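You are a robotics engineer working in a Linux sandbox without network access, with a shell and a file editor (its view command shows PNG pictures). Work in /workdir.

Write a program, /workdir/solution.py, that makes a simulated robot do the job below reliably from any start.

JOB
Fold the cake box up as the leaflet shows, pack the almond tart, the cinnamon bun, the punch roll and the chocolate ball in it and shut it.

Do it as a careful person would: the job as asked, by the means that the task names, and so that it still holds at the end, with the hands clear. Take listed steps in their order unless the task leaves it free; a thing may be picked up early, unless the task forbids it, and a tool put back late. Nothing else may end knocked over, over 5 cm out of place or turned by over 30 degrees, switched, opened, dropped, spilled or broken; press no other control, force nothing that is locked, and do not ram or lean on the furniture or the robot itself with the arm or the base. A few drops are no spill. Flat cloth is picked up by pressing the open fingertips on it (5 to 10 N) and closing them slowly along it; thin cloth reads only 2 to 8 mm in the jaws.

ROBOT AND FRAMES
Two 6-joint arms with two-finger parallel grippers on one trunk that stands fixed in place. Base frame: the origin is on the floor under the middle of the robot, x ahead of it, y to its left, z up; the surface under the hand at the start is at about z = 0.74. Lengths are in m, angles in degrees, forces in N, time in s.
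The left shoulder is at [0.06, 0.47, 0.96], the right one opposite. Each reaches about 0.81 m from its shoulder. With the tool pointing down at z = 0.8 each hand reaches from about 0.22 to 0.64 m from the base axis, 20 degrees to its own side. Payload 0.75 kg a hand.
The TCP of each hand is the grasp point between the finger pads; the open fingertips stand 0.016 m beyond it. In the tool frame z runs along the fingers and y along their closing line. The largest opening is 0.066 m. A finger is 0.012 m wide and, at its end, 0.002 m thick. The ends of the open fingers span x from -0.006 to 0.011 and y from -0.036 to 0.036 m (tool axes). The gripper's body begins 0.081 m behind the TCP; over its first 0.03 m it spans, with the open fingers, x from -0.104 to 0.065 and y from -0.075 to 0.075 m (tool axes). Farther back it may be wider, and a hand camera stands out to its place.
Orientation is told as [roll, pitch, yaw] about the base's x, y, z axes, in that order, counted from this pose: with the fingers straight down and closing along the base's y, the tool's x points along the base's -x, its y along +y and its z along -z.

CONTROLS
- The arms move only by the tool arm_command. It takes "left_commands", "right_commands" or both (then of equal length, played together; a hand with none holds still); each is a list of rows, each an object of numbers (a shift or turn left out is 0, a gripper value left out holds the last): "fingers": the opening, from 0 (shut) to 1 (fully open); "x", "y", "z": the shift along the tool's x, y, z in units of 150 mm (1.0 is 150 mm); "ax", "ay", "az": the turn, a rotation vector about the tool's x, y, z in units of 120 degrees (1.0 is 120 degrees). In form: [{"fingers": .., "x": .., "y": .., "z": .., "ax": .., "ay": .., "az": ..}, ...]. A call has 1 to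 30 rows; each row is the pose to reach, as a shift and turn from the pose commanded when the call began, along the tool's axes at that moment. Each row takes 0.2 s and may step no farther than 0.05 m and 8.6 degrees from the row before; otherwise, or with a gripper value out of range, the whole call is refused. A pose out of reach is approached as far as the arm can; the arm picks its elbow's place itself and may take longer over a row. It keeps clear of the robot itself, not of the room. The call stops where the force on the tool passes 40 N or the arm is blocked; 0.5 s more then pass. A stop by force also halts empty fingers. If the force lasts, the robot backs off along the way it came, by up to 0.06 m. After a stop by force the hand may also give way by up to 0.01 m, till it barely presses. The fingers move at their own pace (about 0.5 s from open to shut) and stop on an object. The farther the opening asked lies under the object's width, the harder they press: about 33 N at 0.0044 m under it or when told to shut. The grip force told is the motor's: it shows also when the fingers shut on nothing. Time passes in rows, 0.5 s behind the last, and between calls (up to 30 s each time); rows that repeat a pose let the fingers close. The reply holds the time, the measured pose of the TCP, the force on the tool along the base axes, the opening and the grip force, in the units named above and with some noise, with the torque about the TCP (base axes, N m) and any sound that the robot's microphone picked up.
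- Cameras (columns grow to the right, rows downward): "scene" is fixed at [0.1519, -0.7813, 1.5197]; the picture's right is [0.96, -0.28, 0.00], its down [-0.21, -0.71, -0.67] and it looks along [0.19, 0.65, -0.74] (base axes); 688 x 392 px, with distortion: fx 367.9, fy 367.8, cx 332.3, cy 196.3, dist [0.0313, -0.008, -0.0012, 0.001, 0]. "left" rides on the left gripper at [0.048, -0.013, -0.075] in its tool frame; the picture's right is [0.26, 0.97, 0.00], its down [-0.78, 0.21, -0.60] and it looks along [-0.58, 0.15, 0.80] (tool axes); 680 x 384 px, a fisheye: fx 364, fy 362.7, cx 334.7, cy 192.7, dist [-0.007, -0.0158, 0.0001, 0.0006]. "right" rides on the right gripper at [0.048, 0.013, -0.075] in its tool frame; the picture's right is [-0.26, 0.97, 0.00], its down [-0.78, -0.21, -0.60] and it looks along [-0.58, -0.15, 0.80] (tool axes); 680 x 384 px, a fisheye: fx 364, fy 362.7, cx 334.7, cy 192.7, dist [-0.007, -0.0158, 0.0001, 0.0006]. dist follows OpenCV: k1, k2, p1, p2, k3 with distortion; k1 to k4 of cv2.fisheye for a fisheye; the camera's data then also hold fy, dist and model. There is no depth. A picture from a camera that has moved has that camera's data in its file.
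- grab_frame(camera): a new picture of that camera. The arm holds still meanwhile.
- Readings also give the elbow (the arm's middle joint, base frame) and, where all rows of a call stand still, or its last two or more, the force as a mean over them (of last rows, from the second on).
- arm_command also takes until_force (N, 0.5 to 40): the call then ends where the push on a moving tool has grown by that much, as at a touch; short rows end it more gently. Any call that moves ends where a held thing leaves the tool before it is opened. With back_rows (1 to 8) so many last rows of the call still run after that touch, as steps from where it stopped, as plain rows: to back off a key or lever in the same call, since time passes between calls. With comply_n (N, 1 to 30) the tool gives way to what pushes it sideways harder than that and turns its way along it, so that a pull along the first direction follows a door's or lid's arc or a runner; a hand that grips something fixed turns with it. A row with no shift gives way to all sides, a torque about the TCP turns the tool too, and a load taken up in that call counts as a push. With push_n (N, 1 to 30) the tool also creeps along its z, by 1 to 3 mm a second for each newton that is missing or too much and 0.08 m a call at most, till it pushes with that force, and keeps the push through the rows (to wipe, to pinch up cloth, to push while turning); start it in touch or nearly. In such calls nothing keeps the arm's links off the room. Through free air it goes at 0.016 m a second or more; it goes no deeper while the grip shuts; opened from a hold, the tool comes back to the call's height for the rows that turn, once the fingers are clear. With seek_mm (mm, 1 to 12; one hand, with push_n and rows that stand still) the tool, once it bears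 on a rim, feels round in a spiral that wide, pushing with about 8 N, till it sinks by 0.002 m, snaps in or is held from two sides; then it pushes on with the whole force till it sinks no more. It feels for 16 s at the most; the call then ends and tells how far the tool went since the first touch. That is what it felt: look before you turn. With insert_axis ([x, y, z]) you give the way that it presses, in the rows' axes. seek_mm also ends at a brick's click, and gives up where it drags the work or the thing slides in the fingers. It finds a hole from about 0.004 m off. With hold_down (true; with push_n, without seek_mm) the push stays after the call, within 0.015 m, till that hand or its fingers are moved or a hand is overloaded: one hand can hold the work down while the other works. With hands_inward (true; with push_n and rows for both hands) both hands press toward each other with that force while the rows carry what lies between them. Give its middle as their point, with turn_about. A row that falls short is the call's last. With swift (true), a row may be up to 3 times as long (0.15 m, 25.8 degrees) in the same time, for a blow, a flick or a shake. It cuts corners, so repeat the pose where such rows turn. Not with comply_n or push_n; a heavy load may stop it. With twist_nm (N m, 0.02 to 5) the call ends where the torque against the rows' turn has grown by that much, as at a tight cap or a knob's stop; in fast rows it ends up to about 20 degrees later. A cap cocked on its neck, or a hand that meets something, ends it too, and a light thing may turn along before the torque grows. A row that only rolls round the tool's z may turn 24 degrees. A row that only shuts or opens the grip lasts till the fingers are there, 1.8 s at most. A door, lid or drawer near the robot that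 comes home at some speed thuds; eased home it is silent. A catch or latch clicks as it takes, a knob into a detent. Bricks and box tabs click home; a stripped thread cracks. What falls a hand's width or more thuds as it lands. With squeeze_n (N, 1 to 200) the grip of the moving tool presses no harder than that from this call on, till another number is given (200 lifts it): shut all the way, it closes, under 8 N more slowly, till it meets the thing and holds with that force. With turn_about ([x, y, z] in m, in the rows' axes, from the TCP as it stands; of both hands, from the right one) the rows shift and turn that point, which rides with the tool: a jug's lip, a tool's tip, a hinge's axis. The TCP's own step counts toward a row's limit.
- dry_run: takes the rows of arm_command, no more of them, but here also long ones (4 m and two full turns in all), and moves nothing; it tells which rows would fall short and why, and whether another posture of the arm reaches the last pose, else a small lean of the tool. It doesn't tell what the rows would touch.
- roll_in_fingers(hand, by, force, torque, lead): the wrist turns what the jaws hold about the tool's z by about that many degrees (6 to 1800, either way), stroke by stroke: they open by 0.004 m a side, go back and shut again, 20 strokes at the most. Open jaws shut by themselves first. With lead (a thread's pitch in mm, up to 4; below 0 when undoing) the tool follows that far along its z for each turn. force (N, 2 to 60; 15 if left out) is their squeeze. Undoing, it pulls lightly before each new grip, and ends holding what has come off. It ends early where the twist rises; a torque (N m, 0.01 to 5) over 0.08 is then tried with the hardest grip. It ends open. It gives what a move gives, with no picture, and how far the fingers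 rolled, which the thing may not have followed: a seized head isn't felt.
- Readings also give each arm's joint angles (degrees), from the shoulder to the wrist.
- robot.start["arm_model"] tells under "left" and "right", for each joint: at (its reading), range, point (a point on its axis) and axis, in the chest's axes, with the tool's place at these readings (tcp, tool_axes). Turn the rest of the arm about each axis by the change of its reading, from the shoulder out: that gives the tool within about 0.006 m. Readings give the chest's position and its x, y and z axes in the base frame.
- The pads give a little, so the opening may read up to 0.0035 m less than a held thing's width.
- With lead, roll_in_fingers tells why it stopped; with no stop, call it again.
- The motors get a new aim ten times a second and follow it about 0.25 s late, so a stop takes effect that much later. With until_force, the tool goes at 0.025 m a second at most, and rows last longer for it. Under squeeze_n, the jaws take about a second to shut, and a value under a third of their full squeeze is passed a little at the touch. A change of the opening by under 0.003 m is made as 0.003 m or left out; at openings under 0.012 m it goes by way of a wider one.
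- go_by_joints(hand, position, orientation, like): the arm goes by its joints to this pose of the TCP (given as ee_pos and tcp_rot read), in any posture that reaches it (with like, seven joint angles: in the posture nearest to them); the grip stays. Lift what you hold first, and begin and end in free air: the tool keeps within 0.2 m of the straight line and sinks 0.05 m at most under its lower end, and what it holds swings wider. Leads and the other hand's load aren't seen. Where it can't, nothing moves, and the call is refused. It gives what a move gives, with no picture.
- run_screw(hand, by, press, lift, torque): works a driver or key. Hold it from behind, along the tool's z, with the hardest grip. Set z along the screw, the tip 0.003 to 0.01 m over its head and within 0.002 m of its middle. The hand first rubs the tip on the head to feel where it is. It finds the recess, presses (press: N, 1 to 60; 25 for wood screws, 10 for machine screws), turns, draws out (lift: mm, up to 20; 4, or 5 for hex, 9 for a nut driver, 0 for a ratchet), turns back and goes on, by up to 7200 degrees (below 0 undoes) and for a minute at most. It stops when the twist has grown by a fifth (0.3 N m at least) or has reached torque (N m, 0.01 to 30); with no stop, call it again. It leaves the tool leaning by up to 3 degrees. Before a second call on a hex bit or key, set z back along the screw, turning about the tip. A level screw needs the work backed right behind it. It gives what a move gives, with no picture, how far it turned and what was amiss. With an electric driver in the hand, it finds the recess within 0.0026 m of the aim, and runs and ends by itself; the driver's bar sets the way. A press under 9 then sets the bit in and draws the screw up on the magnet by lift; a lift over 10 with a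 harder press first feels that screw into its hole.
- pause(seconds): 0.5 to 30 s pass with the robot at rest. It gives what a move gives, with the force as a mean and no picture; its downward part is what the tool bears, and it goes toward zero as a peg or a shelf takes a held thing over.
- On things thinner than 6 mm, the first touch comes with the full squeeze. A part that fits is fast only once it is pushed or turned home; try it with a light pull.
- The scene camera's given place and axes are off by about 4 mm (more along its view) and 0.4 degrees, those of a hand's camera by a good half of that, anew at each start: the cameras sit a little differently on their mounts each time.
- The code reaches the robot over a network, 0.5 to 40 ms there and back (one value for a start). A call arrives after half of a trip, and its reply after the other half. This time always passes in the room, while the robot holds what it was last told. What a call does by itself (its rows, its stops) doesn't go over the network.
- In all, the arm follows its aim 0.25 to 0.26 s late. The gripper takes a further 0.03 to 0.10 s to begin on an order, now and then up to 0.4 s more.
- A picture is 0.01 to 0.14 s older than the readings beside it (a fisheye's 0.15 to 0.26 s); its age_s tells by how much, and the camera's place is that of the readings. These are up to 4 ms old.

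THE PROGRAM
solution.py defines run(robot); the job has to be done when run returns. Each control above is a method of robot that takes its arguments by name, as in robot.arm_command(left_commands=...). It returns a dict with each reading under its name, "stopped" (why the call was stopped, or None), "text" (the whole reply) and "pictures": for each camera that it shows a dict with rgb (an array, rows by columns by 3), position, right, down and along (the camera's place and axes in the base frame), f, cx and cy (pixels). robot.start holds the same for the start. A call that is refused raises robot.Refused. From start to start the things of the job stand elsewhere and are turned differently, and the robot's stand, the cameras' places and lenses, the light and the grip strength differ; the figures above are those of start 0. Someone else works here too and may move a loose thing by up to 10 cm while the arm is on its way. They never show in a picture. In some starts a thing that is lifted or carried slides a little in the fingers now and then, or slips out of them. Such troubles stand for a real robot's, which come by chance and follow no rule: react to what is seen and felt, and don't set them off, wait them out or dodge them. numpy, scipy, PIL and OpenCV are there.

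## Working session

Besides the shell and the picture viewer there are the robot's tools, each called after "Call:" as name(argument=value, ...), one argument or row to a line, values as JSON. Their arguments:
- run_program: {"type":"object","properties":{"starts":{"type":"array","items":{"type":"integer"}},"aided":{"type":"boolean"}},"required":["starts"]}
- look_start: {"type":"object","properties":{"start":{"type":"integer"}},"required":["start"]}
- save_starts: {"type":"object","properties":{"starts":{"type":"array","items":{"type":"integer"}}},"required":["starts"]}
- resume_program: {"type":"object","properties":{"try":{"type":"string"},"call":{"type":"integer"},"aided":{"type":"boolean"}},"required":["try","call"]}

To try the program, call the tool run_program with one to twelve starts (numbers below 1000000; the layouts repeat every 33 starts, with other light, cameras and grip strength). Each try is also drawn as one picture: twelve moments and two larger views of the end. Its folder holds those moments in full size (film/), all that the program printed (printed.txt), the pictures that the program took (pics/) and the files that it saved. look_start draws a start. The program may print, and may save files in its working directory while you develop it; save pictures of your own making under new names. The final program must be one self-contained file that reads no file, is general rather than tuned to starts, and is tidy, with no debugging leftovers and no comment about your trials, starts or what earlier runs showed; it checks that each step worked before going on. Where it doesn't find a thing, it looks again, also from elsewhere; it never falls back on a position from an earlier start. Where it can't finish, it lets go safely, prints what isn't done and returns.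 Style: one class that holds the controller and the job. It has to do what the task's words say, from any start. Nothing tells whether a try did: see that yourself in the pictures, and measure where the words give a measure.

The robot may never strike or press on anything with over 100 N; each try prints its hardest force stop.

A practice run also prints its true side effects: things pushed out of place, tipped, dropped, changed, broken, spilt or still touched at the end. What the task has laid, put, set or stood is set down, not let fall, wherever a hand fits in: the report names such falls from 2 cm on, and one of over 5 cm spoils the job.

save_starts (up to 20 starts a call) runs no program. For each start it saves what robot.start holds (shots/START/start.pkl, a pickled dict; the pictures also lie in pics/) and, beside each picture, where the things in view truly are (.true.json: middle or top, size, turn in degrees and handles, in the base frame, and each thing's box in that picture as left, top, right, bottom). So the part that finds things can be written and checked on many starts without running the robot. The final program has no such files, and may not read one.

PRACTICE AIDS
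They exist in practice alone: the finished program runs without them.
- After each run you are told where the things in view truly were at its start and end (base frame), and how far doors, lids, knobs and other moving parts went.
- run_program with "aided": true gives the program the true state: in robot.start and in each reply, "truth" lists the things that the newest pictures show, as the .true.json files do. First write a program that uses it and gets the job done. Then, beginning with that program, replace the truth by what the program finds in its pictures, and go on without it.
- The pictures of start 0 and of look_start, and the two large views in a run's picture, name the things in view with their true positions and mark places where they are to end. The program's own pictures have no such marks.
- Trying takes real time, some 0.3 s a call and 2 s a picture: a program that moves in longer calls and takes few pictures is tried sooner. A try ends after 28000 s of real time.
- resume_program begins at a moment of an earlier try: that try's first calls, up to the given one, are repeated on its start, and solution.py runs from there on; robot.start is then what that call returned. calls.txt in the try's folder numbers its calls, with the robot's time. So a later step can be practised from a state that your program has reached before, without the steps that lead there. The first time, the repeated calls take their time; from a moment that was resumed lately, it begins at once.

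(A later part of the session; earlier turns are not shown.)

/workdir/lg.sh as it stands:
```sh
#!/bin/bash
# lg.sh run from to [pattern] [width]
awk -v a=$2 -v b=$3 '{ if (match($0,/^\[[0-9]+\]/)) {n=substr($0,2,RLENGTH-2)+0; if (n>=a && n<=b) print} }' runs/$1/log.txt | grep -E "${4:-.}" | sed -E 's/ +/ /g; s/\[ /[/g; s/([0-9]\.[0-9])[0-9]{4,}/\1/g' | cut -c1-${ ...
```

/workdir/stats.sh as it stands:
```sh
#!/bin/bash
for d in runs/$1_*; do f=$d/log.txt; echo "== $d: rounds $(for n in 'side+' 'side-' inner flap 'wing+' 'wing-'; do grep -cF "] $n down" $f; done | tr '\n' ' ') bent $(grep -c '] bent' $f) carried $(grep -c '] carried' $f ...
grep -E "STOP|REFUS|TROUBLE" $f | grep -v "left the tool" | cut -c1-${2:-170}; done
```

Call:
run_program(
  starts=[35,36,56,63,53,62,55,38,42,47],
  aided=true,
)

```text
start 35: the program ran to its end; ended at 1661 s after 1233 calls; force stops 0; side effects: none; picture: runs/092_start35/film.png
truly, at the start (base frame, m): cake box middle [0.383, -0.293, 0.741], turned 131.0 degrees; almond tart middle [0.511, -0.059, 0.752], turned -165.0 degrees; cake box inside top [0.383, -0.293, 0.742], turned 131.0 degrees; cinnamon bun middle [0.345, 0.038, 0.753], turned -76.0 degrees; punch roll middle [0.334, -0.075, 0.752], turned 93.0 degrees; chocolate ball middle [0.645, -0.131, 0.756], turned -16.0 degrees; cake box back wall middle [0.298, -0.367, 0.741], turned to -0.0 degrees (shut 90.0, open 0.0); cake box left back ear middle [0.371, -0.449, 0.741], turned to 0.0 degrees (shut 90.0, open 0.0); cake box right back ear middle [0.227, -0.284, 0.741], turned to 0.0 degrees (shut 90.0, open 0.0); cake box left side middle [0.456, -0.375, 0.741], turned to -0.0 degrees (shut 90.0, open 0.0); cake box right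 side middle [0.311, -0.21, 0.741], turned to -0.0 degrees (shut 90.0, open 0.0); cake box leaflet middle [0.525, -0.481, 0.873], turned -136.0 degrees; cake box right front ear middle [0.397, -0.135, 0.741], turned to -0.0 degrees (shut 90.0, open 0.0); cake box lid middle [0.216, -0.439, 0.741], turned to 0.0 degrees (shut 90.0, open 0.0); cake box front wall middle [0.469, -0.218, 0.741], turned to -0.0 degrees (shut 90.0, open 0.0); cake box left lid wing middle [0.279, -0.518, 0.741], turned to 0.0 degrees (shut 90.0, open 0.0)
truly, at the end (base frame, m): cake box inside top [0.396, 0.023, 0.742], turned 155.0 degrees; cake box leaflet middle [0.525, -0.481, 0.873], turned -136.0 degrees; cake box wall top middle [0.433, 0.101, 0.793], turned to 85.8 degrees (shut 90.0, open 0.0); cake box front wall middle [0.434, 0.103, 0.767], turned to 89.5 degrees (shut 90.0, open 0.0); cake box lid flap middle [0.431, 0.096, 0.773], turned to 88.2 degrees (shut 90.0, open 0.0); cake box inner wall middle [0.432, 0.099, 0.768], turned to 93.4 degrees (shut 90.0, open 0.0); cake box right lid wing middle [0.324, 0.057, 0.774], turned to 90.1 degrees (shut 90.0, open 0.0); cake box right side middle [0.321, 0.06, 0.767], turned to 90.1 degrees (shut 90.0, open 0.0); cake box back wall middle [0.359, -0.055, 0.767], turned to 87.7 degrees (shut 90.0, open 0.0)
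truly, parts that move: cake box back wall turns from 90 (shut) to 0 (open) degrees: -0 at the start, -3.1 to 90.5 on the way, 87.7 at the end; cake box left back ear turns from 90 (shut) to 0 (open) degrees: 0 at the start, -29.3 to 172 on the way, 89.7 at the end; cake box right back ear turns from 90 (shut) to 0 (open) degrees: 0 at the start, -30.1 to 172 on the way, 89.5 at the end; cake box left side turns from 90 (shut) to 0 (open) degrees: -0 at the start, -0 to 154.1 on the way, 90.9 at the end; cake box right side turns from 90 (shut) to 0 (open) degrees: -0 at the start, -0 to 154.5 on the way, 90.1 at the end; cake box right front ear turns from 90 (shut) to 0 (open) degrees: -0 at the start, -29.8 to 155.5 on the way, 89.6 at the end; cake box lid turns from 90 (shut) to 0 (open) degrees: 0 at the start, -10.9 to 91.6 on the way, 91.6 at the end; cake box front wall turns from 90 (shut) to 0 (open) degrees: -0 at the start, -0.1 to 90.6 on the way, 89.5 at the end
checkpoints 227 469 509 672 708 1034 1065 1179 1232 real 1660

start 36: the program ran to its end; ended at 1509 s after 1092 calls; force stops 0; side effects: none; picture: runs/092_start36/film.png
truly, at the start (base frame, m): cake box middle [0.319, -0.183, 0.741], turned 137.0 degrees; almond tart middle [0.658, -0.099, 0.752], turned -138.0 degrees; cake box inside top [0.318, -0.183, 0.742], turned 137.0 degrees; cinnamon bun middle [0.52, -0.003, 0.753], turned 117.0 degrees; punch roll middle [0.492, 0.069, 0.752], turned -145.0 degrees; chocolate ball middle [0.556, -0.103, 0.756], turned -136.0 degrees; cake box left side middle [0.399, -0.257, 0.741], turned to -0.0 degrees (shut 90.0, open 0.0); cake box left back ear middle [0.322, -0.339, 0.741], turned to 0.0 degrees (shut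 90.0, open 0.0); cake box back wall middle [0.241, -0.265, 0.741], turned to -0.0 degrees (shut 90.0, open 0.0); cake box right front ear middle [0.317, -0.025, 0.741], turned to -0.0 degrees (shut 90.0, open 0.0); cake box left front ear middle [0.476, -0.174, 0.741], turned to -0.0 degrees (shut 90.0, open 0.0); cake box front wall middle [0.396, -0.1, 0.741], turned to -0.0 degrees (shut 90.0, open 0.0); cake box right side middle [0.239, -0.108, 0.741], turned to -0.0 degrees (shut 90.0, open 0.0); cake box leaflet middle [0.493, -0.472, 0.873], turned -126.0 degrees; cake box wall top middle [0.415, -0.079, 0.741], turned to -0.0 degrees (shut 90.0, open 0.0); cake box right back ear middle [0.162, -0.19, 0.741], turned to 0.0 degrees (shut 90.0, open 0.0)
truly, at the end (base frame, m): cake box inside top [0.402, 0.016, 0.742], turned 155.0 degrees; cake box leaflet middle [0.493, -0.472, 0.873], turned -126.0 degrees; cake box wall top middle [0.439, 0.094, 0.793], turned to 85.4 degrees (shut 90.0, open 0.0); cake box front wall middle [0.44, 0.096, 0.767], turned to 89.5 degrees (shut 90.0, open 0.0); cake box inner wall middle [0.438, 0.091, 0.768], turned to 93.7 degrees (shut 90.0, open 0.0); cake box lid flap middle [0.436, 0.088, 0.769], turned to 87.0 degrees (shut 90.0, open 0.0); cake box back wall middle [0.365, -0.063, 0.767], turned to 87.7 degrees (shut 90.0, open 0.0)
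truly, parts that move: cake box left side turns from 90 (shut) to 0 (open) degrees: -0 at the start, -0 to 153 on the way, 90.7 at the end; cake box left back ear turns from 90 (shut) to 0 (open) degrees: 0 at the start, -27.1 to 172 on the way, 89.5 at the end; cake box back wall turns from 90 (shut) to 0 (open) degrees: -0 at the start, -1.9 to 90.5 on the way, 87.7 at the end; cake box right front ear turns from 90 (shut) to 0 (open) degrees: -0 at the start, -31.2 to 153.1 on the way, 89.6 at the end; cake box left front ear turns from 90 (shut) to 0 (open) degrees: -0 at the start, -26.8 to 160 on the way, 89.6 at the end; cake box front wall turns from 90 (shut) to 0 (open) degrees: -0 at the start, -0.1 to 90.2 on the way, 89.5 at the end; cake box right side turns from 90 (shut) to 0 (open) degrees: -0 at the start, -0 to 155.1 on the way, 89.9 at the end; cake box wall top turns from 90 (shut) to 0 (open) degrees: -0 at the start, -0.1 to 88.4 on the way, 85.4 at the end
checkpoints 183 419 460 606 643 908 941 1034 1091 real 1490

start 56: the program ran to its end; ended at 1563 s after 1130 calls; force stops 0; side effects: none; picture: runs/092_start56/film.png
truly, at the start (base frame, m): cake box middle [0.309, -0.1, 0.741], turned 127.0 degrees; almond tart middle [0.516, 0.062, 0.752], turned 40.0 degrees; cake box inside top [0.308, -0.101, 0.742], turned 127.0 degrees; cinnamon bun middle [0.685, 0.146, 0.753], turned -47.0 degrees; punch roll middle [0.557, 0.194, 0.752], turned -79.0 degrees; chocolate ball middle [0.599, 0.107, 0.756], turned 108.0 degrees; cake box right front ear middle [0.336, 0.055, 0.741], turned to -0.0 degrees (shut 90.0, open 0.0); cake box inner wall middle [0.445, 0.001, 0.741], turned to -0.0 degrees (shut 90.0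, open 0.0); cake box wall top middle [0.423, -0.016, 0.741], turned to -0.0 degrees (shut 90.0, open 0.0); cake box right side middle [0.244, -0.013, 0.741], turned to -0.0 degrees (shut 90.0, open 0.0); cake box back wall middle [0.219, -0.168, 0.741], turned to -0.0 degrees (shut 90.0, open 0.0); cake box front wall middle [0.4, -0.033, 0.741], turned to -0.0 degrees (shut 90.0, open 0.0); cake box right back ear middle [0.154, -0.08, 0.741], turned to 0.0 degrees (shut 90.0, open 0.0); cake box left side middle [0.375, -0.188, 0.741], turned to -0.0 degrees (shut 90.0, open 0.0); cake box left back ear middle [0.284, -0.255, 0.741], turned to 0.0 degrees (shut 90.0, open 0.0); cake box lid middle [0.131, -0.233, 0.741], turned to 0.0 degrees (shut 90.0, open 0.0)
truly, at the end (base frame, m): cake box inside top [0.396, 0.01, 0.742], turned 152.0 degrees; cake box leaflet middle [0.558, -0.345, 0.873], turned -144.0 degrees; cake box wall top middle [0.436, 0.086, 0.793], turned to 86.7 degrees (shut 90.0, open 0.0); cake box back wall middle [0.356, -0.068, 0.767], turned to 87.6 degrees (shut 90.0, open 0.0); cake box lid flap middle [0.433, 0.08, 0.774], turned to 88.4 degrees (shut 90.0, open 0.0); cake box front wall middle [0.437, 0.088, 0.767], turned to 89.5 degrees (shut 90.0, open 0.0)
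truly, parts that move: cake box right front ear turns from 90 (shut) to 0 (open) degrees: -0 at the start, -21.6 to 160.3 on the way, 89.6 at the end; cake box inner wall turns from 90 (shut) to 0 (open) degrees: -0 at the start, -0.3 to 135.1 on the way, 92.5 at the end; cake box wall top turns from 90 (shut) to 0 (open) degrees: -0 at the start, -0 to 90.1 on the way, 86.7 at the end; cake box right side turns from 90 (shut) to 0 (open) degrees: -0 at the start, -0 to 151 on the way, 89.9 at the end; cake box back wall turns from 90 (shut) to 0 (open) degrees: -0 at the start, -2.4 to 90.5 on the way, 87.6 at the end; cake box front wall turns from 90 (shut) to 0 (open) degrees: -0 at the start, -0.1 to 90.5 on the way, 89.5 at the end; cake box right back ear turns from 90 (shut) to 0 (open) degrees: 0 at the start, -22 to 172 on the way, 89.5 at the end; cake box left side turns from 90 (shut) to 0 (open) degrees: -0 at the start, -0 to 156.2 on the way, 90.8 at the end
checkpoints 134 372 413 605 641 927 960 1075 1129 real 1580

start 63: the program ran to its end; ended at 1084 s after 791 calls; force stops 0; side effects: none; picture: runs/092_start63/film.png
truly, at the start (base frame, m): cake box middle [0.333, -0.13, 0.741], turned 138.0 degrees; almond tart middle [0.466, -0.026, 0.754], turned -95.0 degrees; cake box inside top [0.332, -0.131, 0.742], turned 138.0 degrees; cinnamon bun middle [0.573, -0.009, 0.753], turned -43.0 degrees; punch roll middle [0.678, 0.13, 0.752], turned 117.0 degrees; chocolate ball middle [0.542, 0.1, 0.756], turned -70.0 degrees; cake box left side middle [0.414, -0.203, 0.741], turned to 0.0 degrees (shut 90.0, open 0.0); cake box left back ear middle [0.339, -0.286, 0.741], turned to 0.0 degrees (shut 90.0, open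 0.0); cake box back wall middle [0.257, -0.214, 0.741], turned to -0.0 degrees (shut 90.0, open 0.0); cake box leaflet middle [0.557, -0.321, 0.873], turned -135.0 degrees; cake box left front ear middle [0.49, -0.118, 0.741], turned to 0.0 degrees (shut 90.0, open 0.0); cake box front wall middle [0.409, -0.046, 0.741], turned to -0.0 degrees (shut 90.0, open 0.0); cake box right side middle [0.252, -0.056, 0.741], turned to -0.0 degrees (shut 90.0, open 0.0); cake box left lid wing middle [0.256, -0.365, 0.741], turned to 0.0 degrees (shut 90.0, open 0.0); cake box right back ear middle [0.177, -0.14, 0.741], turned to 0.0 degrees (shut 90.0, open 0.0); cake box wall top middle [0.428, -0.025, 0.741], turned to 0.0 degrees (shut 90.0, open 0.0)
truly, at the end (base frame, m): cake box middle [0.502, -0.015, 0.741], turned 138.0 degrees; almond tart middle [0.568, 0.294, 0.752], turned -96.0 degrees; cake box inside top [0.502, -0.016, 0.742], turned 138.0 degrees; cinnamon bun middle [0.589, 0.235, 0.753], turned -36.0 degrees; punch roll middle [0.513, 0.215, 0.753], turned 142.0 degrees; chocolate ball middle [0.56, 0.145, 0.756], turned -69.0 degrees; cake box lid flap middle [0.29, -0.253, 0.759], turned to 55.3 degrees (shut 90.0, open 0.0); cake box leaflet middle [0.557, -0.322, 0.873], turned -135.0 degrees; cake box left lid wing middle [0.427, -0.251, 0.741], turned to 0.4 degrees (shut 90.0, open 0.0); cake box lid middle [0.354, -0.182, 0.741], turned to 0.2 degrees (shut 90.0, open 0.0); cake box right lid wing middle [0.292, -0.131, 0.762], turned to 89.2 degrees (shut 90.0, open 0.0); cake box left back ear middle [0.488, -0.115, 0.766], turned to 91.2 degrees (shut 90.0, open 0.0); cake box back wall middle [0.427, -0.1, 0.741], turned to -0.3 degrees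 (shut 90.0, open 0.0)
truly, parts that move: cake box left side turns from 90 (shut) to 0 (open) degrees: 0 at the start, 0 to 154.3 on the way, 91.1 at the end; cake box left back ear turns from 90 (shut) to 0 (open) degrees: 0 at the start, -28.7 to 172 on the way, 91.2 at the end; cake box back wall turns from 90 (shut) to 0 (open) degrees: -0 at the start, -2.8 to 1.7 on the way, -0.3 at the end; cake box left front ear turns from 90 (shut) to 0 (open) degrees: 0 at the start, -28.5 to 152.5 on the way, 89.6 at the end; cake box front wall turns from 90 (shut) to 0 (open) degrees: -0 at the start, -0.1 to 90.6 on the way, 89.5 at the end; cake box right side turns from 90 (shut) to 0 (open) degrees: -0 at the start, -0 to 154.7 on the way, 90.5 at the end; cake box left lid wing turns from 90 (shut) to 0 (open) degrees: 0 at the start, 0 to 0.4 on the way, 0.4 at the end; cake box right back ear turns from 90 (shut) to 0 (open) degrees: 0 at the start, -30.5 to 172 on the way, 92.1 at the end
TROUBLE in fold_lid_flaps a place is out of reach call 789
checkpoints 184 403 443 584 620 real 1122

start 53: the program ran to its end; ended at 1481 s after 1083 calls; force stops 1, the hardest at 40 N; side effects: none; picture: runs/092_start53/film.png
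truly, at the start (base frame, m): cake box middle [0.43, -0.219, 0.741], turned 167.0 degrees; almond tart middle [0.482, 0.017, 0.752], turned 172.0 degrees; cake box inside top [0.43, -0.22, 0.742], turned 167.0 degrees; cinnamon bun middle [0.424, 0.098, 0.753], turned 174.0 degrees; punch roll middle [0.332, 0.146, 0.752], turned 18.0 degrees; chocolate ball middle [0.518, 0.099, 0.756], turned 171.0 degrees; cake box back wall middle [0.405, -0.329, 0.741], turned to -0.0 degrees (shut 90.0, open 0.0); cake box right side middle [0.324, -0.194, 0.741], turned to -0.0 degrees (shut 90.0, open 0.0); cake box left side middle [0.537, -0.244, 0.741], turned to -0.0 degrees (shut 90.0, open 0.0); cake box right back ear middle [0.298, -0.303, 0.741], turned to 0.0 degrees (shut 90.0, open 0.0); cake box front wall middle [0.456, -0.108, 0.741], turned to -0.0 degrees (shut 90.0, open 0.0); cake box left back ear middle [0.511, -0.353, 0.741], turned to 0.0 degrees (shut 90.0, open 0.0); cake box wall top middle [0.463, -0.081, 0.741], turned to -0.0 degrees (shut 90.0, open 0.0); cake box right front ear middle [0.35, -0.083, 0.741], turned to -0.0 degrees (shut 90.0, open 0.0); cake box left front ear middle [0.563, -0.133, 0.741], turned to -0.0 degrees (shut 90.0, open 0.0); cake box inner wall middle [0.469, -0.054, 0.741], turned to -0.0 degrees (shut 90.0, open 0.0)
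truly, at the end (base frame, m): cake box inside top [0.356, 0.013, 0.742], turned -180.0 degrees; cake box wall top middle [0.356, 0.099, 0.793], turned to 84.4 degrees (shut 90.0, open 0.0); cake box right front ear middle [0.301, 0.099, 0.767], turned to 89.6 degrees (shut 90.0, open 0.0); cake box front wall middle [0.356, 0.102, 0.767], turned to 89.5 degrees (shut 90.0, open 0.0); cake box lid flap middle [0.356, 0.093, 0.773], turned to 88.1 degrees (shut 90.0, open 0.0); cake box inner wall middle [0.356, 0.096, 0.768], turned to 94.7 degrees (shut 90.0, open 0.0); cake box right back ear middle [0.301, -0.071, 0.767], turned to 89.5 degrees (shut 90.0, open 0.0); cake box back wall middle [0.357, -0.074, 0.767], turned to 87.7 degrees (shut 90.0, open 0.0)
truly, parts that move: cake box back wall turns from 90 (shut) to 0 (open) degrees: -0 at the start, -2 to 90.5 on the way, 87.7 at the end; cake box right side turns from 90 (shut) to 0 (open) degrees: -0 at the start, -0 to 157.5 on the way, 89.1 at the end; cake box left side turns from 90 (shut) to 0 (open) degrees: -0 at the start, -0 to 155 on the way, 89.4 at the end; cake box right back ear turns from 90 (shut) to 0 (open) degrees: 0 at the start, -39.8 to 172 on the way, 89.5 at the end; cake box front wall turns from 90 (shut) to 0 (open) degrees: -0 at the start, -4.4 to 90.5 on the way, 89.5 at the end; cake box left back ear turns from 90 (shut) to 0 (open) degrees: 0 at the start, -31.8 to 172 on the way, 89.5 at the end; cake box wall top turns from 90 (shut) to 0 (open) degrees: -0 at the start, -7.3 to 88.7 on the way, 84.4 at the end; cake box right front ear turns from 90 (shut) to 0 (open) degrees: -0 at the start, -39.3 to 158.6 on the way, 89.6 at the end
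checkpoints 153 362 403 547 583 883 917 1030 1082 real 1477

start 62: the program ran to its end; ended at 1406 s after 1022 calls; force stops 0; side effects: none; picture: runs/092_start62/film.png
truly, at the start (base frame, m): cake box middle [0.393, -0.247, 0.741], turned -138.0 degrees; almond tart middle [0.36, 0.287, 0.752], turned 19.0 degrees; cake box inside top [0.394, -0.247, 0.742], turned -138.0 degrees; cinnamon bun middle [0.499, 0.107, 0.753], turned -168.0 degrees; punch roll middle [0.389, 0.066, 0.752], turned 123.0 degrees; chocolate ball middle [0.328, 0.191, 0.756], turned -5.0 degrees; cake box front wall middle [0.317, -0.162, 0.741], turned to -0.0 degrees (shut 90.0, open 0.0); cake box wall top middle [0.298, -0.141, 0.741], turned to -0.0 degrees (shut 90.0, open 0.0); cake box inner wall middle [0.28, -0.12, 0.741], turned to -0.0 degrees (shut 90.0, open 0.0); cake box left front ear middle [0.398, -0.089, 0.741], turned to -0.0 degrees (shut 90.0, open 0.0); cake box right front ear middle [0.236, -0.235, 0.741], turned to -0.0 degrees (shut 90.0, open 0.0); cake box left side middle [0.475, -0.173, 0.741], turned to -0.0 degrees (shut 90.0, open 0.0); cake box right side middle [0.312, -0.32, 0.741], turned to -0.0 degrees (shut 90.0, open 0.0); cake box back wall middle [0.469, -0.331, 0.741], turned to -0.0 degrees (shut 90.0, open 0.0); cake box left back ear middle [0.55, -0.257, 0.741], turned to 0.0 degrees (shut 90.0, open 0.0); cake box right back ear middle [0.387, -0.403, 0.741], turned to 0.0 degrees (shut 90.0, open 0.0)
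truly, at the end (base frame, m): cake box inside top [0.361, 0.02, 0.742], turned -179.0 degrees; cake box wall top middle [0.36, 0.107, 0.793], turned to 85.5 degrees (shut 90.0, open 0.0); cake box front wall middle [0.36, 0.109, 0.767], turned to 89.5 degrees (shut 90.0, open 0.0); cake box lid flap middle [0.36, 0.1, 0.774], turned to 88.3 degrees (shut 90.0, open 0.0); cake box inner wall middle [0.36, 0.104, 0.768], turned to 93.7 degrees (shut 90.0, open 0.0); cake box right back ear middle [0.307, -0.064, 0.767], turned to 89.5 degrees (shut 90.0, open 0.0); cake box back wall middle [0.363, -0.067, 0.767], turned to 87.6 degrees (shut 90.0, open 0.0)
truly, parts that move: cake box front wall turns from 90 (shut) to 0 (open) degrees: -0 at the start, -4.3 to 90.5 on the way, 89.5 at the end; cake box wall top turns from 90 (shut) to 0 (open) degrees: -0 at the start, -7.3 to 90 on the way, 85.5 at the end; cake box inner wall turns from 90 (shut) to 0 (open) degrees: -0 at the start, -0.1 to 125.9 on the way, 93.7 at the end; cake box left front ear turns from 90 (shut) to 0 (open) degrees: -0 at the start, -28 to 156.3 on the way, 89.6 at the end; cake box right front ear turns from 90 (shut) to 0 (open) degrees: -0 at the start, -34.4 to 159.8 on the way, 89.6 at the end; cake box left side turns from 90 (shut) to 0 (open) degrees: -0 at the start, -0 to 154.1 on the way, 89.7 at the end; cake box right side turns from 90 (shut) to 0 (open) degrees: -0 at the start, -0 to 156.4 on the way, 89.5 at the end; cake box back wall turns from 90 (shut) to 0 (open) degrees: -0 at the start, -2.5 to 90.5 on the way, 87.6 at the end
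checkpoints 109 320 361 502 536 810 843 968 1021 real 1449

start 55: the program ran to its end; ended at 1384 s after 1005 calls; force stops 0; side effects: none; picture: runs/092_start55/film.png
truly, at the start (base frame, m): cake box middle [0.339, -0.139, 0.741], turned 178.0 degrees; almond tart middle [0.408, 0.21, 0.752], turned 45.0 degrees; cake box inside top [0.339, -0.141, 0.742], turned 178.0 degrees; cinnamon bun middle [0.392, 0.115, 0.753], turned 1.0 degrees; punch roll middle [0.548, 0.107, 0.752], turned -37.0 degrees; chocolate ball middle [0.318, 0.177, 0.756], turned -91.0 degrees; cake box right side middle [0.229, -0.136, 0.741], turned to -0.0 degrees (shut 90.0, open 0.0); cake box right front ear middle [0.234, -0.022, 0.741], turned to -0.0 degrees (shut 90.0, open 0.0); cake box front wall middle [0.343, -0.026, 0.741], turned to -0.0 degrees (shut 90.0, open 0.0); cake box inner wall middle [0.345, 0.03, 0.741], turned to -0.0 degrees (shut 90.0, open 0.0); cake box wall top middle [0.344, 0.002, 0.741], turned to -0.0 degrees (shut 90.0, open 0.0); cake box right back ear middle [0.226, -0.248, 0.741], turned to 0.0 degrees (shut 90.0, open 0.0); cake box back wall middle [0.335, -0.253, 0.741], turned to -0.0 degrees (shut 90.0, open 0.0); cake box left side middle [0.448, -0.143, 0.741], turned to -0.0 degrees (shut 90.0, open 0.0); cake box left front ear middle [0.452, -0.029, 0.741], turned to -0.0 degrees (shut 90.0, open 0.0); cake box left back ear middle [0.444, -0.256, 0.741], turned to 0.0 degrees (shut 90.0, open 0.0)
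truly, at the end (base frame, m): cake box inside top [0.368, 0.018, 0.742], turned -179.0 degrees; cake box wall top middle [0.367, 0.105, 0.793], turned to 83.9 degrees (shut 90.0, open 0.0); cake box front wall middle [0.367, 0.107, 0.767], turned to 89.5 degrees (shut 90.0, open 0.0); cake box lid flap middle [0.367, 0.098, 0.772], turned to 87.9 degrees (shut 90.0, open 0.0); cake box inner wall middle [0.367, 0.102, 0.768], turned to 95.2 degrees (shut 90.0, open 0.0); cake box back wall middle [0.369, -0.069, 0.767], turned to 87.7 degrees (shut 90.0, open 0.0)
truly, parts that move: cake box right side turns from 90 (shut) to 0 (open) degrees: -0 at the start, -0 to 152 on the way, 90 at the end; cake box right front ear turns from 90 (shut) to 0 (open) degrees: -0 at the start, -22.8 to 157.6 on the way, 89.6 at the end; cake box front wall turns from 90 (shut) to 0 (open) degrees: -0 at the start, -0.7 to 90.5 on the way, 89.5 at the end; cake box inner wall turns from 90 (shut) to 0 (open) degrees: -0 at the start, -1.4 to 124.1 on the way, 95.2 at the end; cake box wall top turns from 90 (shut) to 0 (open) degrees: -0 at the start, -1.2 to 89.6 on the way, 83.9 at the end; cake box right back ear turns from 90 (shut) to 0 (open) degrees: 0 at the start, -23.1 to 172 on the way, 89.5 at the end; cake box back wall turns from 90 (shut) to 0 (open) degrees: -0 at the start, -2.7 to 90.5 on the way, 87.7 at the end; cake box left side turns from 90 (shut) to 0 (open) degrees: -0 at the start, -0 to 154.1 on the way, 89.8 at the end
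checkpoints 111 297 327 458 494 776 809 950 1004 real 1410

start 38: the program ran to its end; ended at 1492 s after 1084 calls; force stops 0; side effects: none; picture: runs/092_start38/film.png
truly, at the start (base frame, m): cake box middle [0.353, -0.17, 0.741], turned 149.0 degrees; almond tart middle [0.322, 0.075, 0.752], turned -150.0 degrees; cake box inside top [0.353, -0.171, 0.742], turned 149.0 degrees; cinnamon bun middle [0.586, 0.165, 0.753], turned 39.0 degrees; punch roll middle [0.439, 0.097, 0.752], turned 35.0 degrees; chocolate ball middle [0.536, 0.001, 0.756], turned 0.0 degrees; cake box right front ear middle [0.318, -0.016, 0.741], turned to -0.0 degrees (shut 90.0, open 0.0); cake box inner wall middle [0.44, -0.024, 0.741], turned to -0.0 degrees (shut 90.0, open 0.0); cake box wall top middle [0.426, -0.048, 0.741], turned to -0.0 degrees (shut 90.0, open 0.0); cake box front wall middle [0.412, -0.073, 0.741], turned to -0.0 degrees (shut 90.0, open 0.0); cake box left side middle [0.447, -0.226, 0.741], turned to -0.0 degrees (shut 90.0, open 0.0); cake box back wall middle [0.295, -0.267, 0.741], turned to -0.0 degrees (shut 90.0, open 0.0); cake box right side middle [0.259, -0.114, 0.741], turned to -0.0 degrees (shut 90.0, open 0.0); cake box left back ear middle [0.389, -0.322, 0.741], turned to 0.0 degrees (shut 90.0, open 0.0); cake box right back ear middle [0.202, -0.21, 0.741], turned to 0.0 degrees (shut 90.0, open 0.0); cake box left front ear middle [0.506, -0.128, 0.741], turned to -0.0 degrees (shut 90.0, open 0.0)
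truly, at the end (base frame, m): cake box inside top [0.357, 0.017, 0.742], turned -179.0 degrees; cake box wall top middle [0.357, 0.104, 0.793], turned to 84.6 degrees (shut 90.0, open 0.0); cake box front wall middle [0.357, 0.106, 0.767], turned to 89.5 degrees (shut 90.0, open 0.0); cake box lid flap middle [0.357, 0.097, 0.773], turned to 88.0 degrees (shut 90.0, open 0.0); cake box inner wall middle [0.357, 0.101, 0.768], turned to 94.6 degrees (shut 90.0, open 0.0); cake box back wall middle [0.358, -0.07, 0.767], turned to 87.7 degrees (shut 90.0, open 0.0)
truly, parts that move: cake box right front ear turns from 90 (shut) to 0 (open) degrees: -0 at the start, -32.2 to 159.6 on the way, 89.6 at the end; cake box inner wall turns from 90 (shut) to 0 (open) degrees: -0 at the start, -0 to 127.9 on the way, 94.6 at the end; cake box wall top turns from 90 (shut) to 0 (open) degrees: -0 at the start, -0.3 to 89.6 on the way, 84.6 at the end; cake box front wall turns from 90 (shut) to 0 (open) degrees: -0 at the start, -0.1 to 90.9 on the way, 89.5 at the end; cake box left side turns from 90 (shut) to 0 (open) degrees: -0 at the start, -0 to 152.6 on the way, 89.2 at the end; cake box back wall turns from 90 (shut) to 0 (open) degrees: -0 at the start, -2.8 to 90.5 on the way, 87.7 at the end; cake box right side turns from 90 (shut) to 0 (open) degrees: -0 at the start, -0 to 155.1 on the way, 90 at the end; cake box left back ear turns from 90 (shut) to 0 (open) degrees: 0 at the start, -26.2 to 172 on the way, 89.5 at the end
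checkpoints 149 368 398 548 584 864 898 1029 1083 real 1508

start 42: the program ran to its end; ended at 1428 s after 1023 calls; force stops 0; side effects: none; picture: runs/092_start42/film.png
truly, at the start (base frame, m): cake box middle [0.343, -0.079, 0.741], turned -152.0 degrees; almond tart middle [0.329, 0.34, 0.752], turned 117.0 degrees; cake box inside top [0.344, -0.08, 0.742], turned -152.0 degrees; cinnamon bun middle [0.448, 0.264, 0.753], turned 36.0 degrees; punch roll middle [0.518, 0.038, 0.752], turned -46.0 degrees; chocolate ball middle [0.419, 0.167, 0.756], turned 146.0 degrees; cake box front wall middle [0.291, 0.021, 0.741], turned to -0.0 degrees (shut 90.0, open 0.0); cake box wall top middle [0.278, 0.046, 0.741], turned to -0.0 degrees (shut 90.0, open 0.0); cake box left front ear middle [0.387, 0.073, 0.741], turned to -0.0 degrees (shut 90.0, open 0.0); cake box left side middle [0.44, -0.028, 0.741], turned to -0.0 degrees (shut 90.0, open 0.0); cake box inner wall middle [0.265, 0.071, 0.741], turned to -0.0 degrees (shut 90.0, open 0.0); cake box right front ear middle [0.194, -0.029, 0.741], turned to -0.0 degrees (shut 90.0, open 0.0); cake box right side middle [0.246, -0.13, 0.741], turned to -0.0 degrees (shut 90.0, open 0.0); cake box back wall middle [0.396, -0.179, 0.741], turned to -0.0 degrees (shut 90.0, open 0.0); cake box left back ear middle [0.492, -0.128, 0.741], turned to 0.0 degrees (shut 90.0, open 0.0); cake box right back ear middle [0.299, -0.229, 0.741], turned to 0.0 degrees (shut 90.0, open 0.0)
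truly, at the end (base frame, m): cake box inside top [0.353, 0.018, 0.742], turned -180.0 degrees; cake box wall top middle [0.352, 0.105, 0.793], turned to 82.3 degrees (shut 90.0, open 0.0); cake box front wall middle [0.352, 0.107, 0.767], turned to 89.5 degrees (shut 90.0, open 0.0); cake box lid flap middle [0.352, 0.098, 0.773], turned to 88.0 degrees (shut 90.0, open 0.0); cake box inner wall middle [0.352, 0.102, 0.768], turned to 96.9 degrees (shut 90.0, open 0.0); cake box right back ear middle [0.297, -0.066, 0.767], turned to 89.5 degrees (shut 90.0, open 0.0); cake box back wall middle [0.353, -0.069, 0.767], turned to 87.7 degrees (shut 90.0, open 0.0)
truly, parts that move: cake box front wall turns from 90 (shut) to 0 (open) degrees: -0 at the start, -0.1 to 91.1 on the way, 89.5 at the end; cake box wall top turns from 90 (shut) to 0 (open) degrees: -0 at the start, -2.8 to 88.4 on the way, 82.3 at the end; cake box left front ear turns from 90 (shut) to 0 (open) degrees: -0 at the start, -21.3 to 156.3 on the way, 89.6 at the end; cake box left side turns from 90 (shut) to 0 (open) degrees: -0 at the start, -0 to 150.6 on the way, 90.1 at the end; cake box inner wall turns from 90 (shut) to 0 (open) degrees: -0 at the start, -0 to 128.1 on the way, 96.9 at the end; cake box right front ear turns from 90 (shut) to 0 (open) degrees: -0 at the start, -12.8 to 161.3 on the way, 89.6 at the end; cake box right side turns from 90 (shut) to 0 (open) degrees: -0 at the start, -0 to 147.7 on the way, 89.5 at the end; cake box back wall turns from 90 (shut) to 0 (open) degrees: -0 at the start, -2.7 to 90.5 on the way, 87.7 at the end
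checkpoints 111 302 332 477 513 820 853 969 1022 real 1439

start 47: the program ran to its end; ended at 1408 s after 1026 calls; force stops 1, the hardest at 42 N; side effects: none; picture: runs/092_start47/film.png
truly, at the start (base frame, m): cake box middle [0.44, -0.296, 0.741], turned 156.0 degrees; almond tart middle [0.309, 0.177, 0.752], turned 158.0 degrees; cake box inside top [0.439, -0.297, 0.742], turned 156.0 degrees; cinnamon bun middle [0.414, 0.176, 0.753], turned 116.0 degrees; punch roll middle [0.369, 0.027, 0.752], turned -25.0 degrees; chocolate ball middle [0.484, -0.019, 0.756], turned -136.0 degrees; cake box right front ear middle [0.387, -0.147, 0.741], turned to -0.0 degrees (shut 90.0, open 0.0); cake box right side middle [0.34, -0.251, 0.741], turned to -0.0 degrees (shut 90.0, open 0.0); cake box front wall middle [0.486, -0.193, 0.741], turned to -0.0 degrees (shut 90.0, open 0.0); cake box wall top middle [0.498, -0.167, 0.741], turned to -0.0 degrees (shut 90.0, open 0.0); cake box inner wall middle [0.51, -0.142, 0.741], turned to -0.0 degrees (shut 90.0, open 0.0); cake box right back ear middle [0.294, -0.353, 0.741], turned to 0.0 degrees (shut 90.0, open 0.0); cake box back wall middle [0.393, -0.399, 0.741], turned to -0.0 degrees (shut 90.0, open 0.0); cake box left front ear middle [0.586, -0.237, 0.741], turned to -0.0 degrees (shut 90.0, open 0.0); cake box left side middle [0.539, -0.341, 0.741], turned to -0.0 degrees (shut 90.0, open 0.0); cake box right lid wing middle [0.254, -0.461, 0.741], turned to 0.0 degrees (shut 90.0, open 0.0)
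truly, at the end (base frame, m): cake box inside top [0.358, 0.018, 0.742], turned -180.0 degrees; cake box wall top middle [0.358, 0.105, 0.793], turned to 82.9 degrees (shut 90.0, open 0.0); cake box right front ear middle [0.304, 0.104, 0.767], turned to 89.6 degrees (shut 90.0, open 0.0); cake box front wall middle [0.358, 0.107, 0.767], turned to 89.5 degrees (shut 90.0, open 0.0); cake box lid flap middle [0.358, 0.098, 0.772], turned to 87.9 degrees (shut 90.0, open 0.0); cake box inner wall middle [0.358, 0.102, 0.768], turned to 96.3 degrees (shut 90.0, open 0.0); cake box back wall middle [0.358, -0.069, 0.767], turned to 87.7 degrees (shut 90.0, open 0.0)
truly, parts that move: cake box right front ear turns from 90 (shut) to 0 (open) degrees: -0 at the start, -22.1 to 158.6 on the way, 89.6 at the end; cake box right side turns from 90 (shut) to 0 (open) degrees: -0 at the start, -0 to 151.8 on the way, 90 at the end; cake box front wall turns from 90 (shut) to 0 (open) degrees: -0 at the start, -0.8 to 90.9 on the way, 89.5 at the end; cake box wall top turns from 90 (shut) to 0 (open) degrees: -0 at the start, -0.9 to 89.3 on the way, 82.9 at the end; cake box inner wall turns from 90 (shut) to 0 (open) degrees: -0 at the start, -0 to 127.5 on the way, 96.3 at the end; cake box right back ear turns from 90 (shut) to 0 (open) degrees: 0 at the start, -22.4 to 172 on the way, 89.5 at the end; cake box back wall turns from 90 (shut) to 0 (open) degrees: -0 at the start, -2.4 to 90.5 on the way, 87.7 at the end; cake box left front ear turns from 90 (shut) to 0 (open) degrees: -0 at the start, -20.6 to 159.8 on the way, 89.6 at the end
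checkpoints 110 339 380 530 567 828 858 973 1025 real 1431
```

```bash
cd /workdir && ./stats.sh 092 200; for d in runs/092_*; do echo $d $(grep -h '] home' $d/log.txt | sed -E 's/.*home ([0-9]+) ([-0-9.]+):.* F \[([^]]*)\].* lid ([0-9]+).*/(\1 \2 F\3 lid \4)/' | tr -s ' '); done; ./lg.sh 092_start63 620 800 "see|carried" 140
```

```text
== runs/092_start35: rounds 4 4 3 3 3 4  bent 8 carried 7 rolls 1 ridge 3 swept 2 grips 33 aside 8 lid 1 lowsee [17]0.79 [449]0.75 [515]0.75 [953]0.73 [975]0.75 
[523] STOP out of reach, approached as far as the arm can: row 1 (row 1: joint 2 at its end (1 is at the shoulder); short by 0.007 m and 1.0 degrees): tips [  16.2 -202.2    2.7] [  16.5 -136.6    3.1
== runs/092_start36: rounds 4 4 3 3 3 3  bent 6 carried 7 rolls 1 ridge 2 swept 2 grips 30 aside 6 lid 1 lowsee [399]0.78 [466]0.77 [542]0.70 [603]0.61 [1056]0.66 [1059]0.77 [1077]0.73 
== runs/092_start38: rounds 4 3 3 3 3 4  bent 6 carried 6 rolls 1 ridge 3 swept 2 grips 24 aside 4 lid 1 lowsee [17]0.64 [17]0.64 [786]0.69 [1069]0.79 
== runs/092_start42: rounds 3 3 3 3 4 3  bent 7 carried 6 rolls 1 ridge 2 swept 2 grips 18 aside 2 lid 1 lowsee 
== runs/092_start47: rounds 4 3 3 3 3 3  bent 7 carried 7 rolls 1 ridge 3 swept 2 grips 18 aside 2 lid 1 lowsee 
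[252] STOP stopped in row 2 (right hand): the force on the tool passed its limit at 42 N (the readings are from after the stop); the commanded pose is now the me: tips [-83.9  -2.    3.1] [-125.2   -1
== runs/092_start53: rounds 3 4 3 4 3 4  bent 6 carried 7 rolls 1 ridge 3 swept 2 grips 24 aside 4 lid 1 lowsee [153]0.78 [409]0.75 [484]0.79 [547]0.78 [634]0.79 [959]0.77 [1050]0.78 
[296] STOP stopped in row 1 (right hand): the force on the tool passed its limit at 40 N (the readings are from after the stop); the commanded pose is now the me: tips [-87.3  -3.8   4.5] [-125.5   -2
== runs/092_start55: rounds 3 3 3 3 3 4  bent 6 carried 6 rolls 1 ridge 3 swept 2 grips 18 aside 2 lid 1 lowsee [17]0.72 [565]0.78 
== runs/092_start56: rounds 5 3 4 3 3 4  bent 6 carried 7 rolls 1 ridge 3 swept 2 grips 21 aside 4 lid 1 lowsee [116]0.77 [548]0.72 [847]0.77 
[425] STOP out of reach, approached as far as the arm can: row 4 (row 4: joint 2 at its end (1 is at the shoulder); short by 0.008 m and 1.0 degrees): tips [  17.5 -203.2    3.7] [  17.1 -137.7    4.2
[440] STOP out of reach, approached as far as the arm can: row 1 (row 1: joint 2 at its end (1 is at the shoulder); short by 0.007 m and 1.0 degrees): tips [  18.4 -204.6    3.2] [  17.4 -138.8    4.1
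== runs/092_start62: rounds 3 4 3 3 3 4  bent 6 carried 7 rolls 1 ridge 3 swept 2 grips 18 aside 2 lid 1 lowsee 
== runs/092_start63: rounds 4 4 3 3 3 0  bent 5 carried 4 rolls 1 ridge 3 swept 2 grips 15 aside 5 lid 0 lowsee 
TROUBLE a place is out of reach
runs/092_start35 (88 -0.5 F-2. 2. 3. lid 88) (91 -1.7 F-2. 1. 3. lid 91)
runs/092_start36 (88 -0.9 F-1. 1. 3. lid 88) (91 -5.4 F 4. -0. 3. lid 93)
runs/092_start38 (88 -1.9 F-0. -0. 3. lid 89) (91 -2.4 F0. 1. 3. lid 92)
runs/092_start42 (88 -2.5 F 0. -0. 3. lid 89) (91 -2.2 F-1. 2. 3. lid 92)
runs/092_start47 (88 -1.2 F0. 4. 2. lid 88) (91 -2.2 F-1. 1. 3. lid 92)
runs/092_start53 (88 0.2 F-0. 3. 4. lid 88) (91 -1.3 F-0. 2. 3. lid 92)
runs/092_start55 (88 -3.3 F 3. -3. 1. lid 90) (91 -1.9 F-0. 1. 3. lid 92)
runs/092_start56 (88 0.2 F-2. 2. 3. lid 88) (91 -0.6 F-1. 1. 2. lid 91)
runs/092_start62 (88 -0.7 F-0. 2. 4. lid 88) (91 -1.2 F1. 1. 4. lid 91)
runs/092_start63
[620] see right 0.99 box [403.1 -7.1 144.8] err [0.8 0.3 0.2] {} 
[626] carried: tips [-85. 39. 33.5] [-86.1 39. 33.4] op 1.1 g 20.4 F [3. 15. 2.] | box [480.9 -28.7 136.4] 2 front 90 top 87 inner 92 side+ 
[631] see right 0.98 box [482.4 -28.1 136.6] err [1.6 0.6 0.1] {} 
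[634] see right 1.00 box [481.7 -28.7 136.8] err [0.9 -0.1 0.3] {'flap': (-3, 0)} 
[637] see right 0.98 box [482.4 -29.9 136.8] err [1.6 -1.2 0.3] {'flap': (-3, 0)} 
[660] see right 0.92 box [486.9 -22.8 136.7] err [1.5 -0.6 -0.1] {'flap': (25, 24)} [87.2, 115.2, 111.2, 103.2, 99.2, 91.2, -10.8]
[683] see right 0.95 box [491.6 -16.5 136.9] err [0.4 -0.5 -0.1] {'flap': (52, 50)} [-19.2, -19.2, 12.8, 114.8, 114.8, 114.8, 114.8]
[701] see right 0.96 box [495.2 -12.6 137. ] err [0.2 -0.6 0.1] {'flap': (57, 56)} [-19.2, -19.2, -13.2, 102.8, 102.8, 102.8, 102.8]
[704] see right 0.95 box [495.2 -13.5 137.1] err [0.2 -1.5 0.1] {'wing+': (2, 1)} 
[707] see right 0.86 box [495.9 -13.9 136.9] err [0.9 -1.9 -0.1] {} 
[727] see right 0.97 box [496.4 -14.2 137.5] err [0.5 -1.6 0.1] {'wing+': (22, 23)} [227.2, 277.2, 275.2, 279.2, 215.2, 253.2, 249.2]
[750] see right 0.98 box [496.3 -13.8 137.6] err [0.5 -1.3 0.1] {'wing+': (36, 36)} [198.0, 210.0, 262.0, 266.0, 272.0, 206.0, 172.0]
[771] see right 0.98 box [501. -19.7 138.5] err [-0.1 -1.6 0.2] {'wing+': (71, 70)} [239.6, 239.6, 243.5, 251.6, 267.6, 320.4, 320.4]
[788] see right 0.97 box [503.5 -17. 138.3] err [1.1 -1.9 -0. ] {'wing+': (90, 89)} [303.2, 303.2, 299.2]
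```

```bash
cd /workdir && ./lg.sh 092_start35 0 2000 "aside|pastry" 130 | sed 's/pastry //' | head -70; ./lg.sh 092_start47 238 256 "side-|STOP" 150;  ./lg.sh 092_start53 284 298 "side-|STOP" 150
```

```text
[51] punch roll left 0.93 [334. -77.2 -87.1] err [0. -2.2 -180.1] 0
[61] aside punch roll left [334. -77.2] [510. 190.] [-0.1 0.1 -1. ] 47.0
[65] punch roll left 0.93 [335.2 -80.7 -87.9] err [1.2 -5.7 -180.9] 0
[78] punch roll left 0.95 [507.8 191.6 -86.4] err [-2.2 -0.4 -180.4] 0
[82] almond tart right 0.97 [514. -60.4 14.7] err [3. -1.4 179.7] 0
[82] aside almond tart right [514. -60.4] [410. -20.] [-0.1 0.1 -1. ] 66
[86] almond tart right 0.85 [513.9 -60.4 14.4] err [2.9 -1.4 179.4] 0
[100] almond tart left 0.86 [404.2 -20.5 15.6] err [1.2 0.5 179.6] 0
[100] aside almond tart left [404.2 -20.5] [570. 130.] [-0.1 -0.1 -1. ] 65.8
[104] almond tart left 0.17 [377.7 3.8 -52.1] err [-89.3 56.8 114.9] 0
[109] almond tart left 0.17 [378.7 6.7 -57.7] err [-88.3 59.7 109.3] 0
[112] almond tart left 0.82 [468. -53.3 14.5] err [1. -0.3 181.5] 0
[112] aside almond tart left [468. -53.3] [570. 130.] [-0.2 -0.4 -0.9] 54.0
[116] almond tart left 0.81 [468. -53.8 12.6] err [1. -0.8 179.6] 0
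[128] almond tart left 0.91 [569.7 134.3 8.7] err [-0.3 0.3 180.7] 0
[131] cinnamon bun left 1.03 [344.9 39.2 0. ] err [-0.1 1.2 76. ] 0
[145] aside cinnamon bun left [344.9 39.2] [620. 80.] [-0.5 0. -0.9] 66
[149] cinnamon bun left 1.02 [347.2 38.1 0. ] err [2.2 0.1 76. ] 0
[162] cinnamon bun left 1.03 [618.5 85. 0. ] err [-1.5 2. 77. ] 0
[167] chocolate ball right 0.71 [648.8 -133.3 0. ] err [3.8 -2.3 16. ] 0
[167] aside chocolate ball right [648.8 -133.3] [360. 20.] [-0.5 -0. -0.9] 60.0
[171] chocolate ball right 0.57 [643.8 -134.7 0. ] err [-1.2 -3.7 16. ] 0
[185] chocolate ball left 0.75 [352.9 19.8 0. ] err [-1.1 1.8 16. ] 0
[185] aside chocolate ball left [352.9 19.8] [510. 120.] [0. 0. -1.] 60.0
[189] chocolate ball left 0.81 [354.3 18.6 0. ] err [0.3 0.6 16. ] 0
[204] chocolate ball left 0.73 [508.2 124.8 0. ] err [-1.8 1.8 16. ] 0
[1072] almond tart left 0.94 [570. 134.4 8.7] err [-0. 0.4 180.7] 0
[1076] almond tart left 0.89 [569.8 133.4 6.1] err [-0.2 -0.6 178.1] 0
[1090] almond tart left 0.89 [383.1 60.5 9.9] err [2.1 -0.5 177.9] 0
[1096] cinnamon bun left 1.03 [619.1 85. 0. ] err [-0.9 2. 77. ] 0
[1096] aside cinnamon bun left [619.1 85. ] [570. 140.] [-0.5 -0. -0.9] 66
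[1100] cinnamon bun left 1.02 [619.2 83.2 0. ] err [-0.8 0.2 77. ] 0
[1116] cinnamon bun left 1.03 [577.1 135.7 0. ] err [-0.9 1.7 77. ] 0
[1120] cinnamon bun left 0.99 [576.8 132.9 0. ] err [-1.2 -1.1 77. ] 0
[1133] cinnamon bun left 0.82 [406.3 -16.2 0. ] err [2.3 0.8 87. ] 0
[1139] punch roll left 0.95 [508. 191.6 -86.9] err [-2. -0.4 -180.9] 0
[1143] punch roll left 0.94 [510.2 189.3 -86.1] err [0.2 -2.7 -180.1] 0
[1156] punch roll left 0.92 [344.4 4.1 -70.5] err [1.4 -1.9 -179.5] 0
[1162] chocolate ball left 0.70 [509.2 124.4 0. ] err [-1.8 2.4 16. ] 0
[1166] chocolate ball left 0.75 [511.2 123. 0. ] err [0.2 1. 16. ] 0
[1179] chocolate ball left 0.72 [444.5 33.4 0. ] err [-0.5 2.4 17. ] 0
[246] side- down: in (-7.7, 2.3) out (58.3, 0.6) op 66.0 g 0.1 F -6,26 | 0.8
[247] side- squeeze: in (-7.4, 2.4) out (52.0, 1.0) op 59.4 g 9.2 F 5,27 | 1.3
[248] side- rolled: in (-7.7, 2.7) out (49.3, 16.8) op 58.7 g 7.9 F 7,22 | 19.0
[249] side- rolled: in (-8.1, 3.1) out (43.4, 28.4) op 57.4 g 6.5 F 6,24 | 33.3
[250] side- rolled: in (-7.3, 3.3) out (37.4, 35.7) op 55.2 g 5.9 F 9,18 | 43.7
[251] side- rolled: in (-5.7, 3.3) out (32.6, 40.2) op 53.2 g 5.5 F 11,21 | 51.4
[252] STOP stopped in row 2 (right hand): the force on the tool passed its limit at 42 N (the readings are from after the stop); the commanded pose is
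[290] side- down: in (-4.9, 3.5) out (60.9, 1.7) op 65.9 g 1.2 F -4,25 | 8.1
[291] side- squeeze: in (-4.5, 3.3) out (56.0, 1.8) op 60.5 g 12.2 F 5,29 | 8.4
[292] side- rolled: in (-4.8, 3.8) out (52.7, 18.1) op 59.3 g 6.0 F 8,18 | 26.9
[293] side- rolled: in (-5.0, 4.4) out (46.8, 29.7) op 57.7 g 6.8 F 5,24 | 41.5
[294] side- rolled: in (-5.5, 4.6) out (39.9, 37.7) op 56.2 g 6.3 F 5,22 | 53.5
[295] side- rolled: in (-5.4, 4.8) out (32.9, 42.5) op 53.8 g 6.2 F 10,21 | 63.0
[296] STOP stopped in row 1 (right hand): the force on the tool passed its limit at 40 N (the readings are from after the stop); the commanded pose is
```

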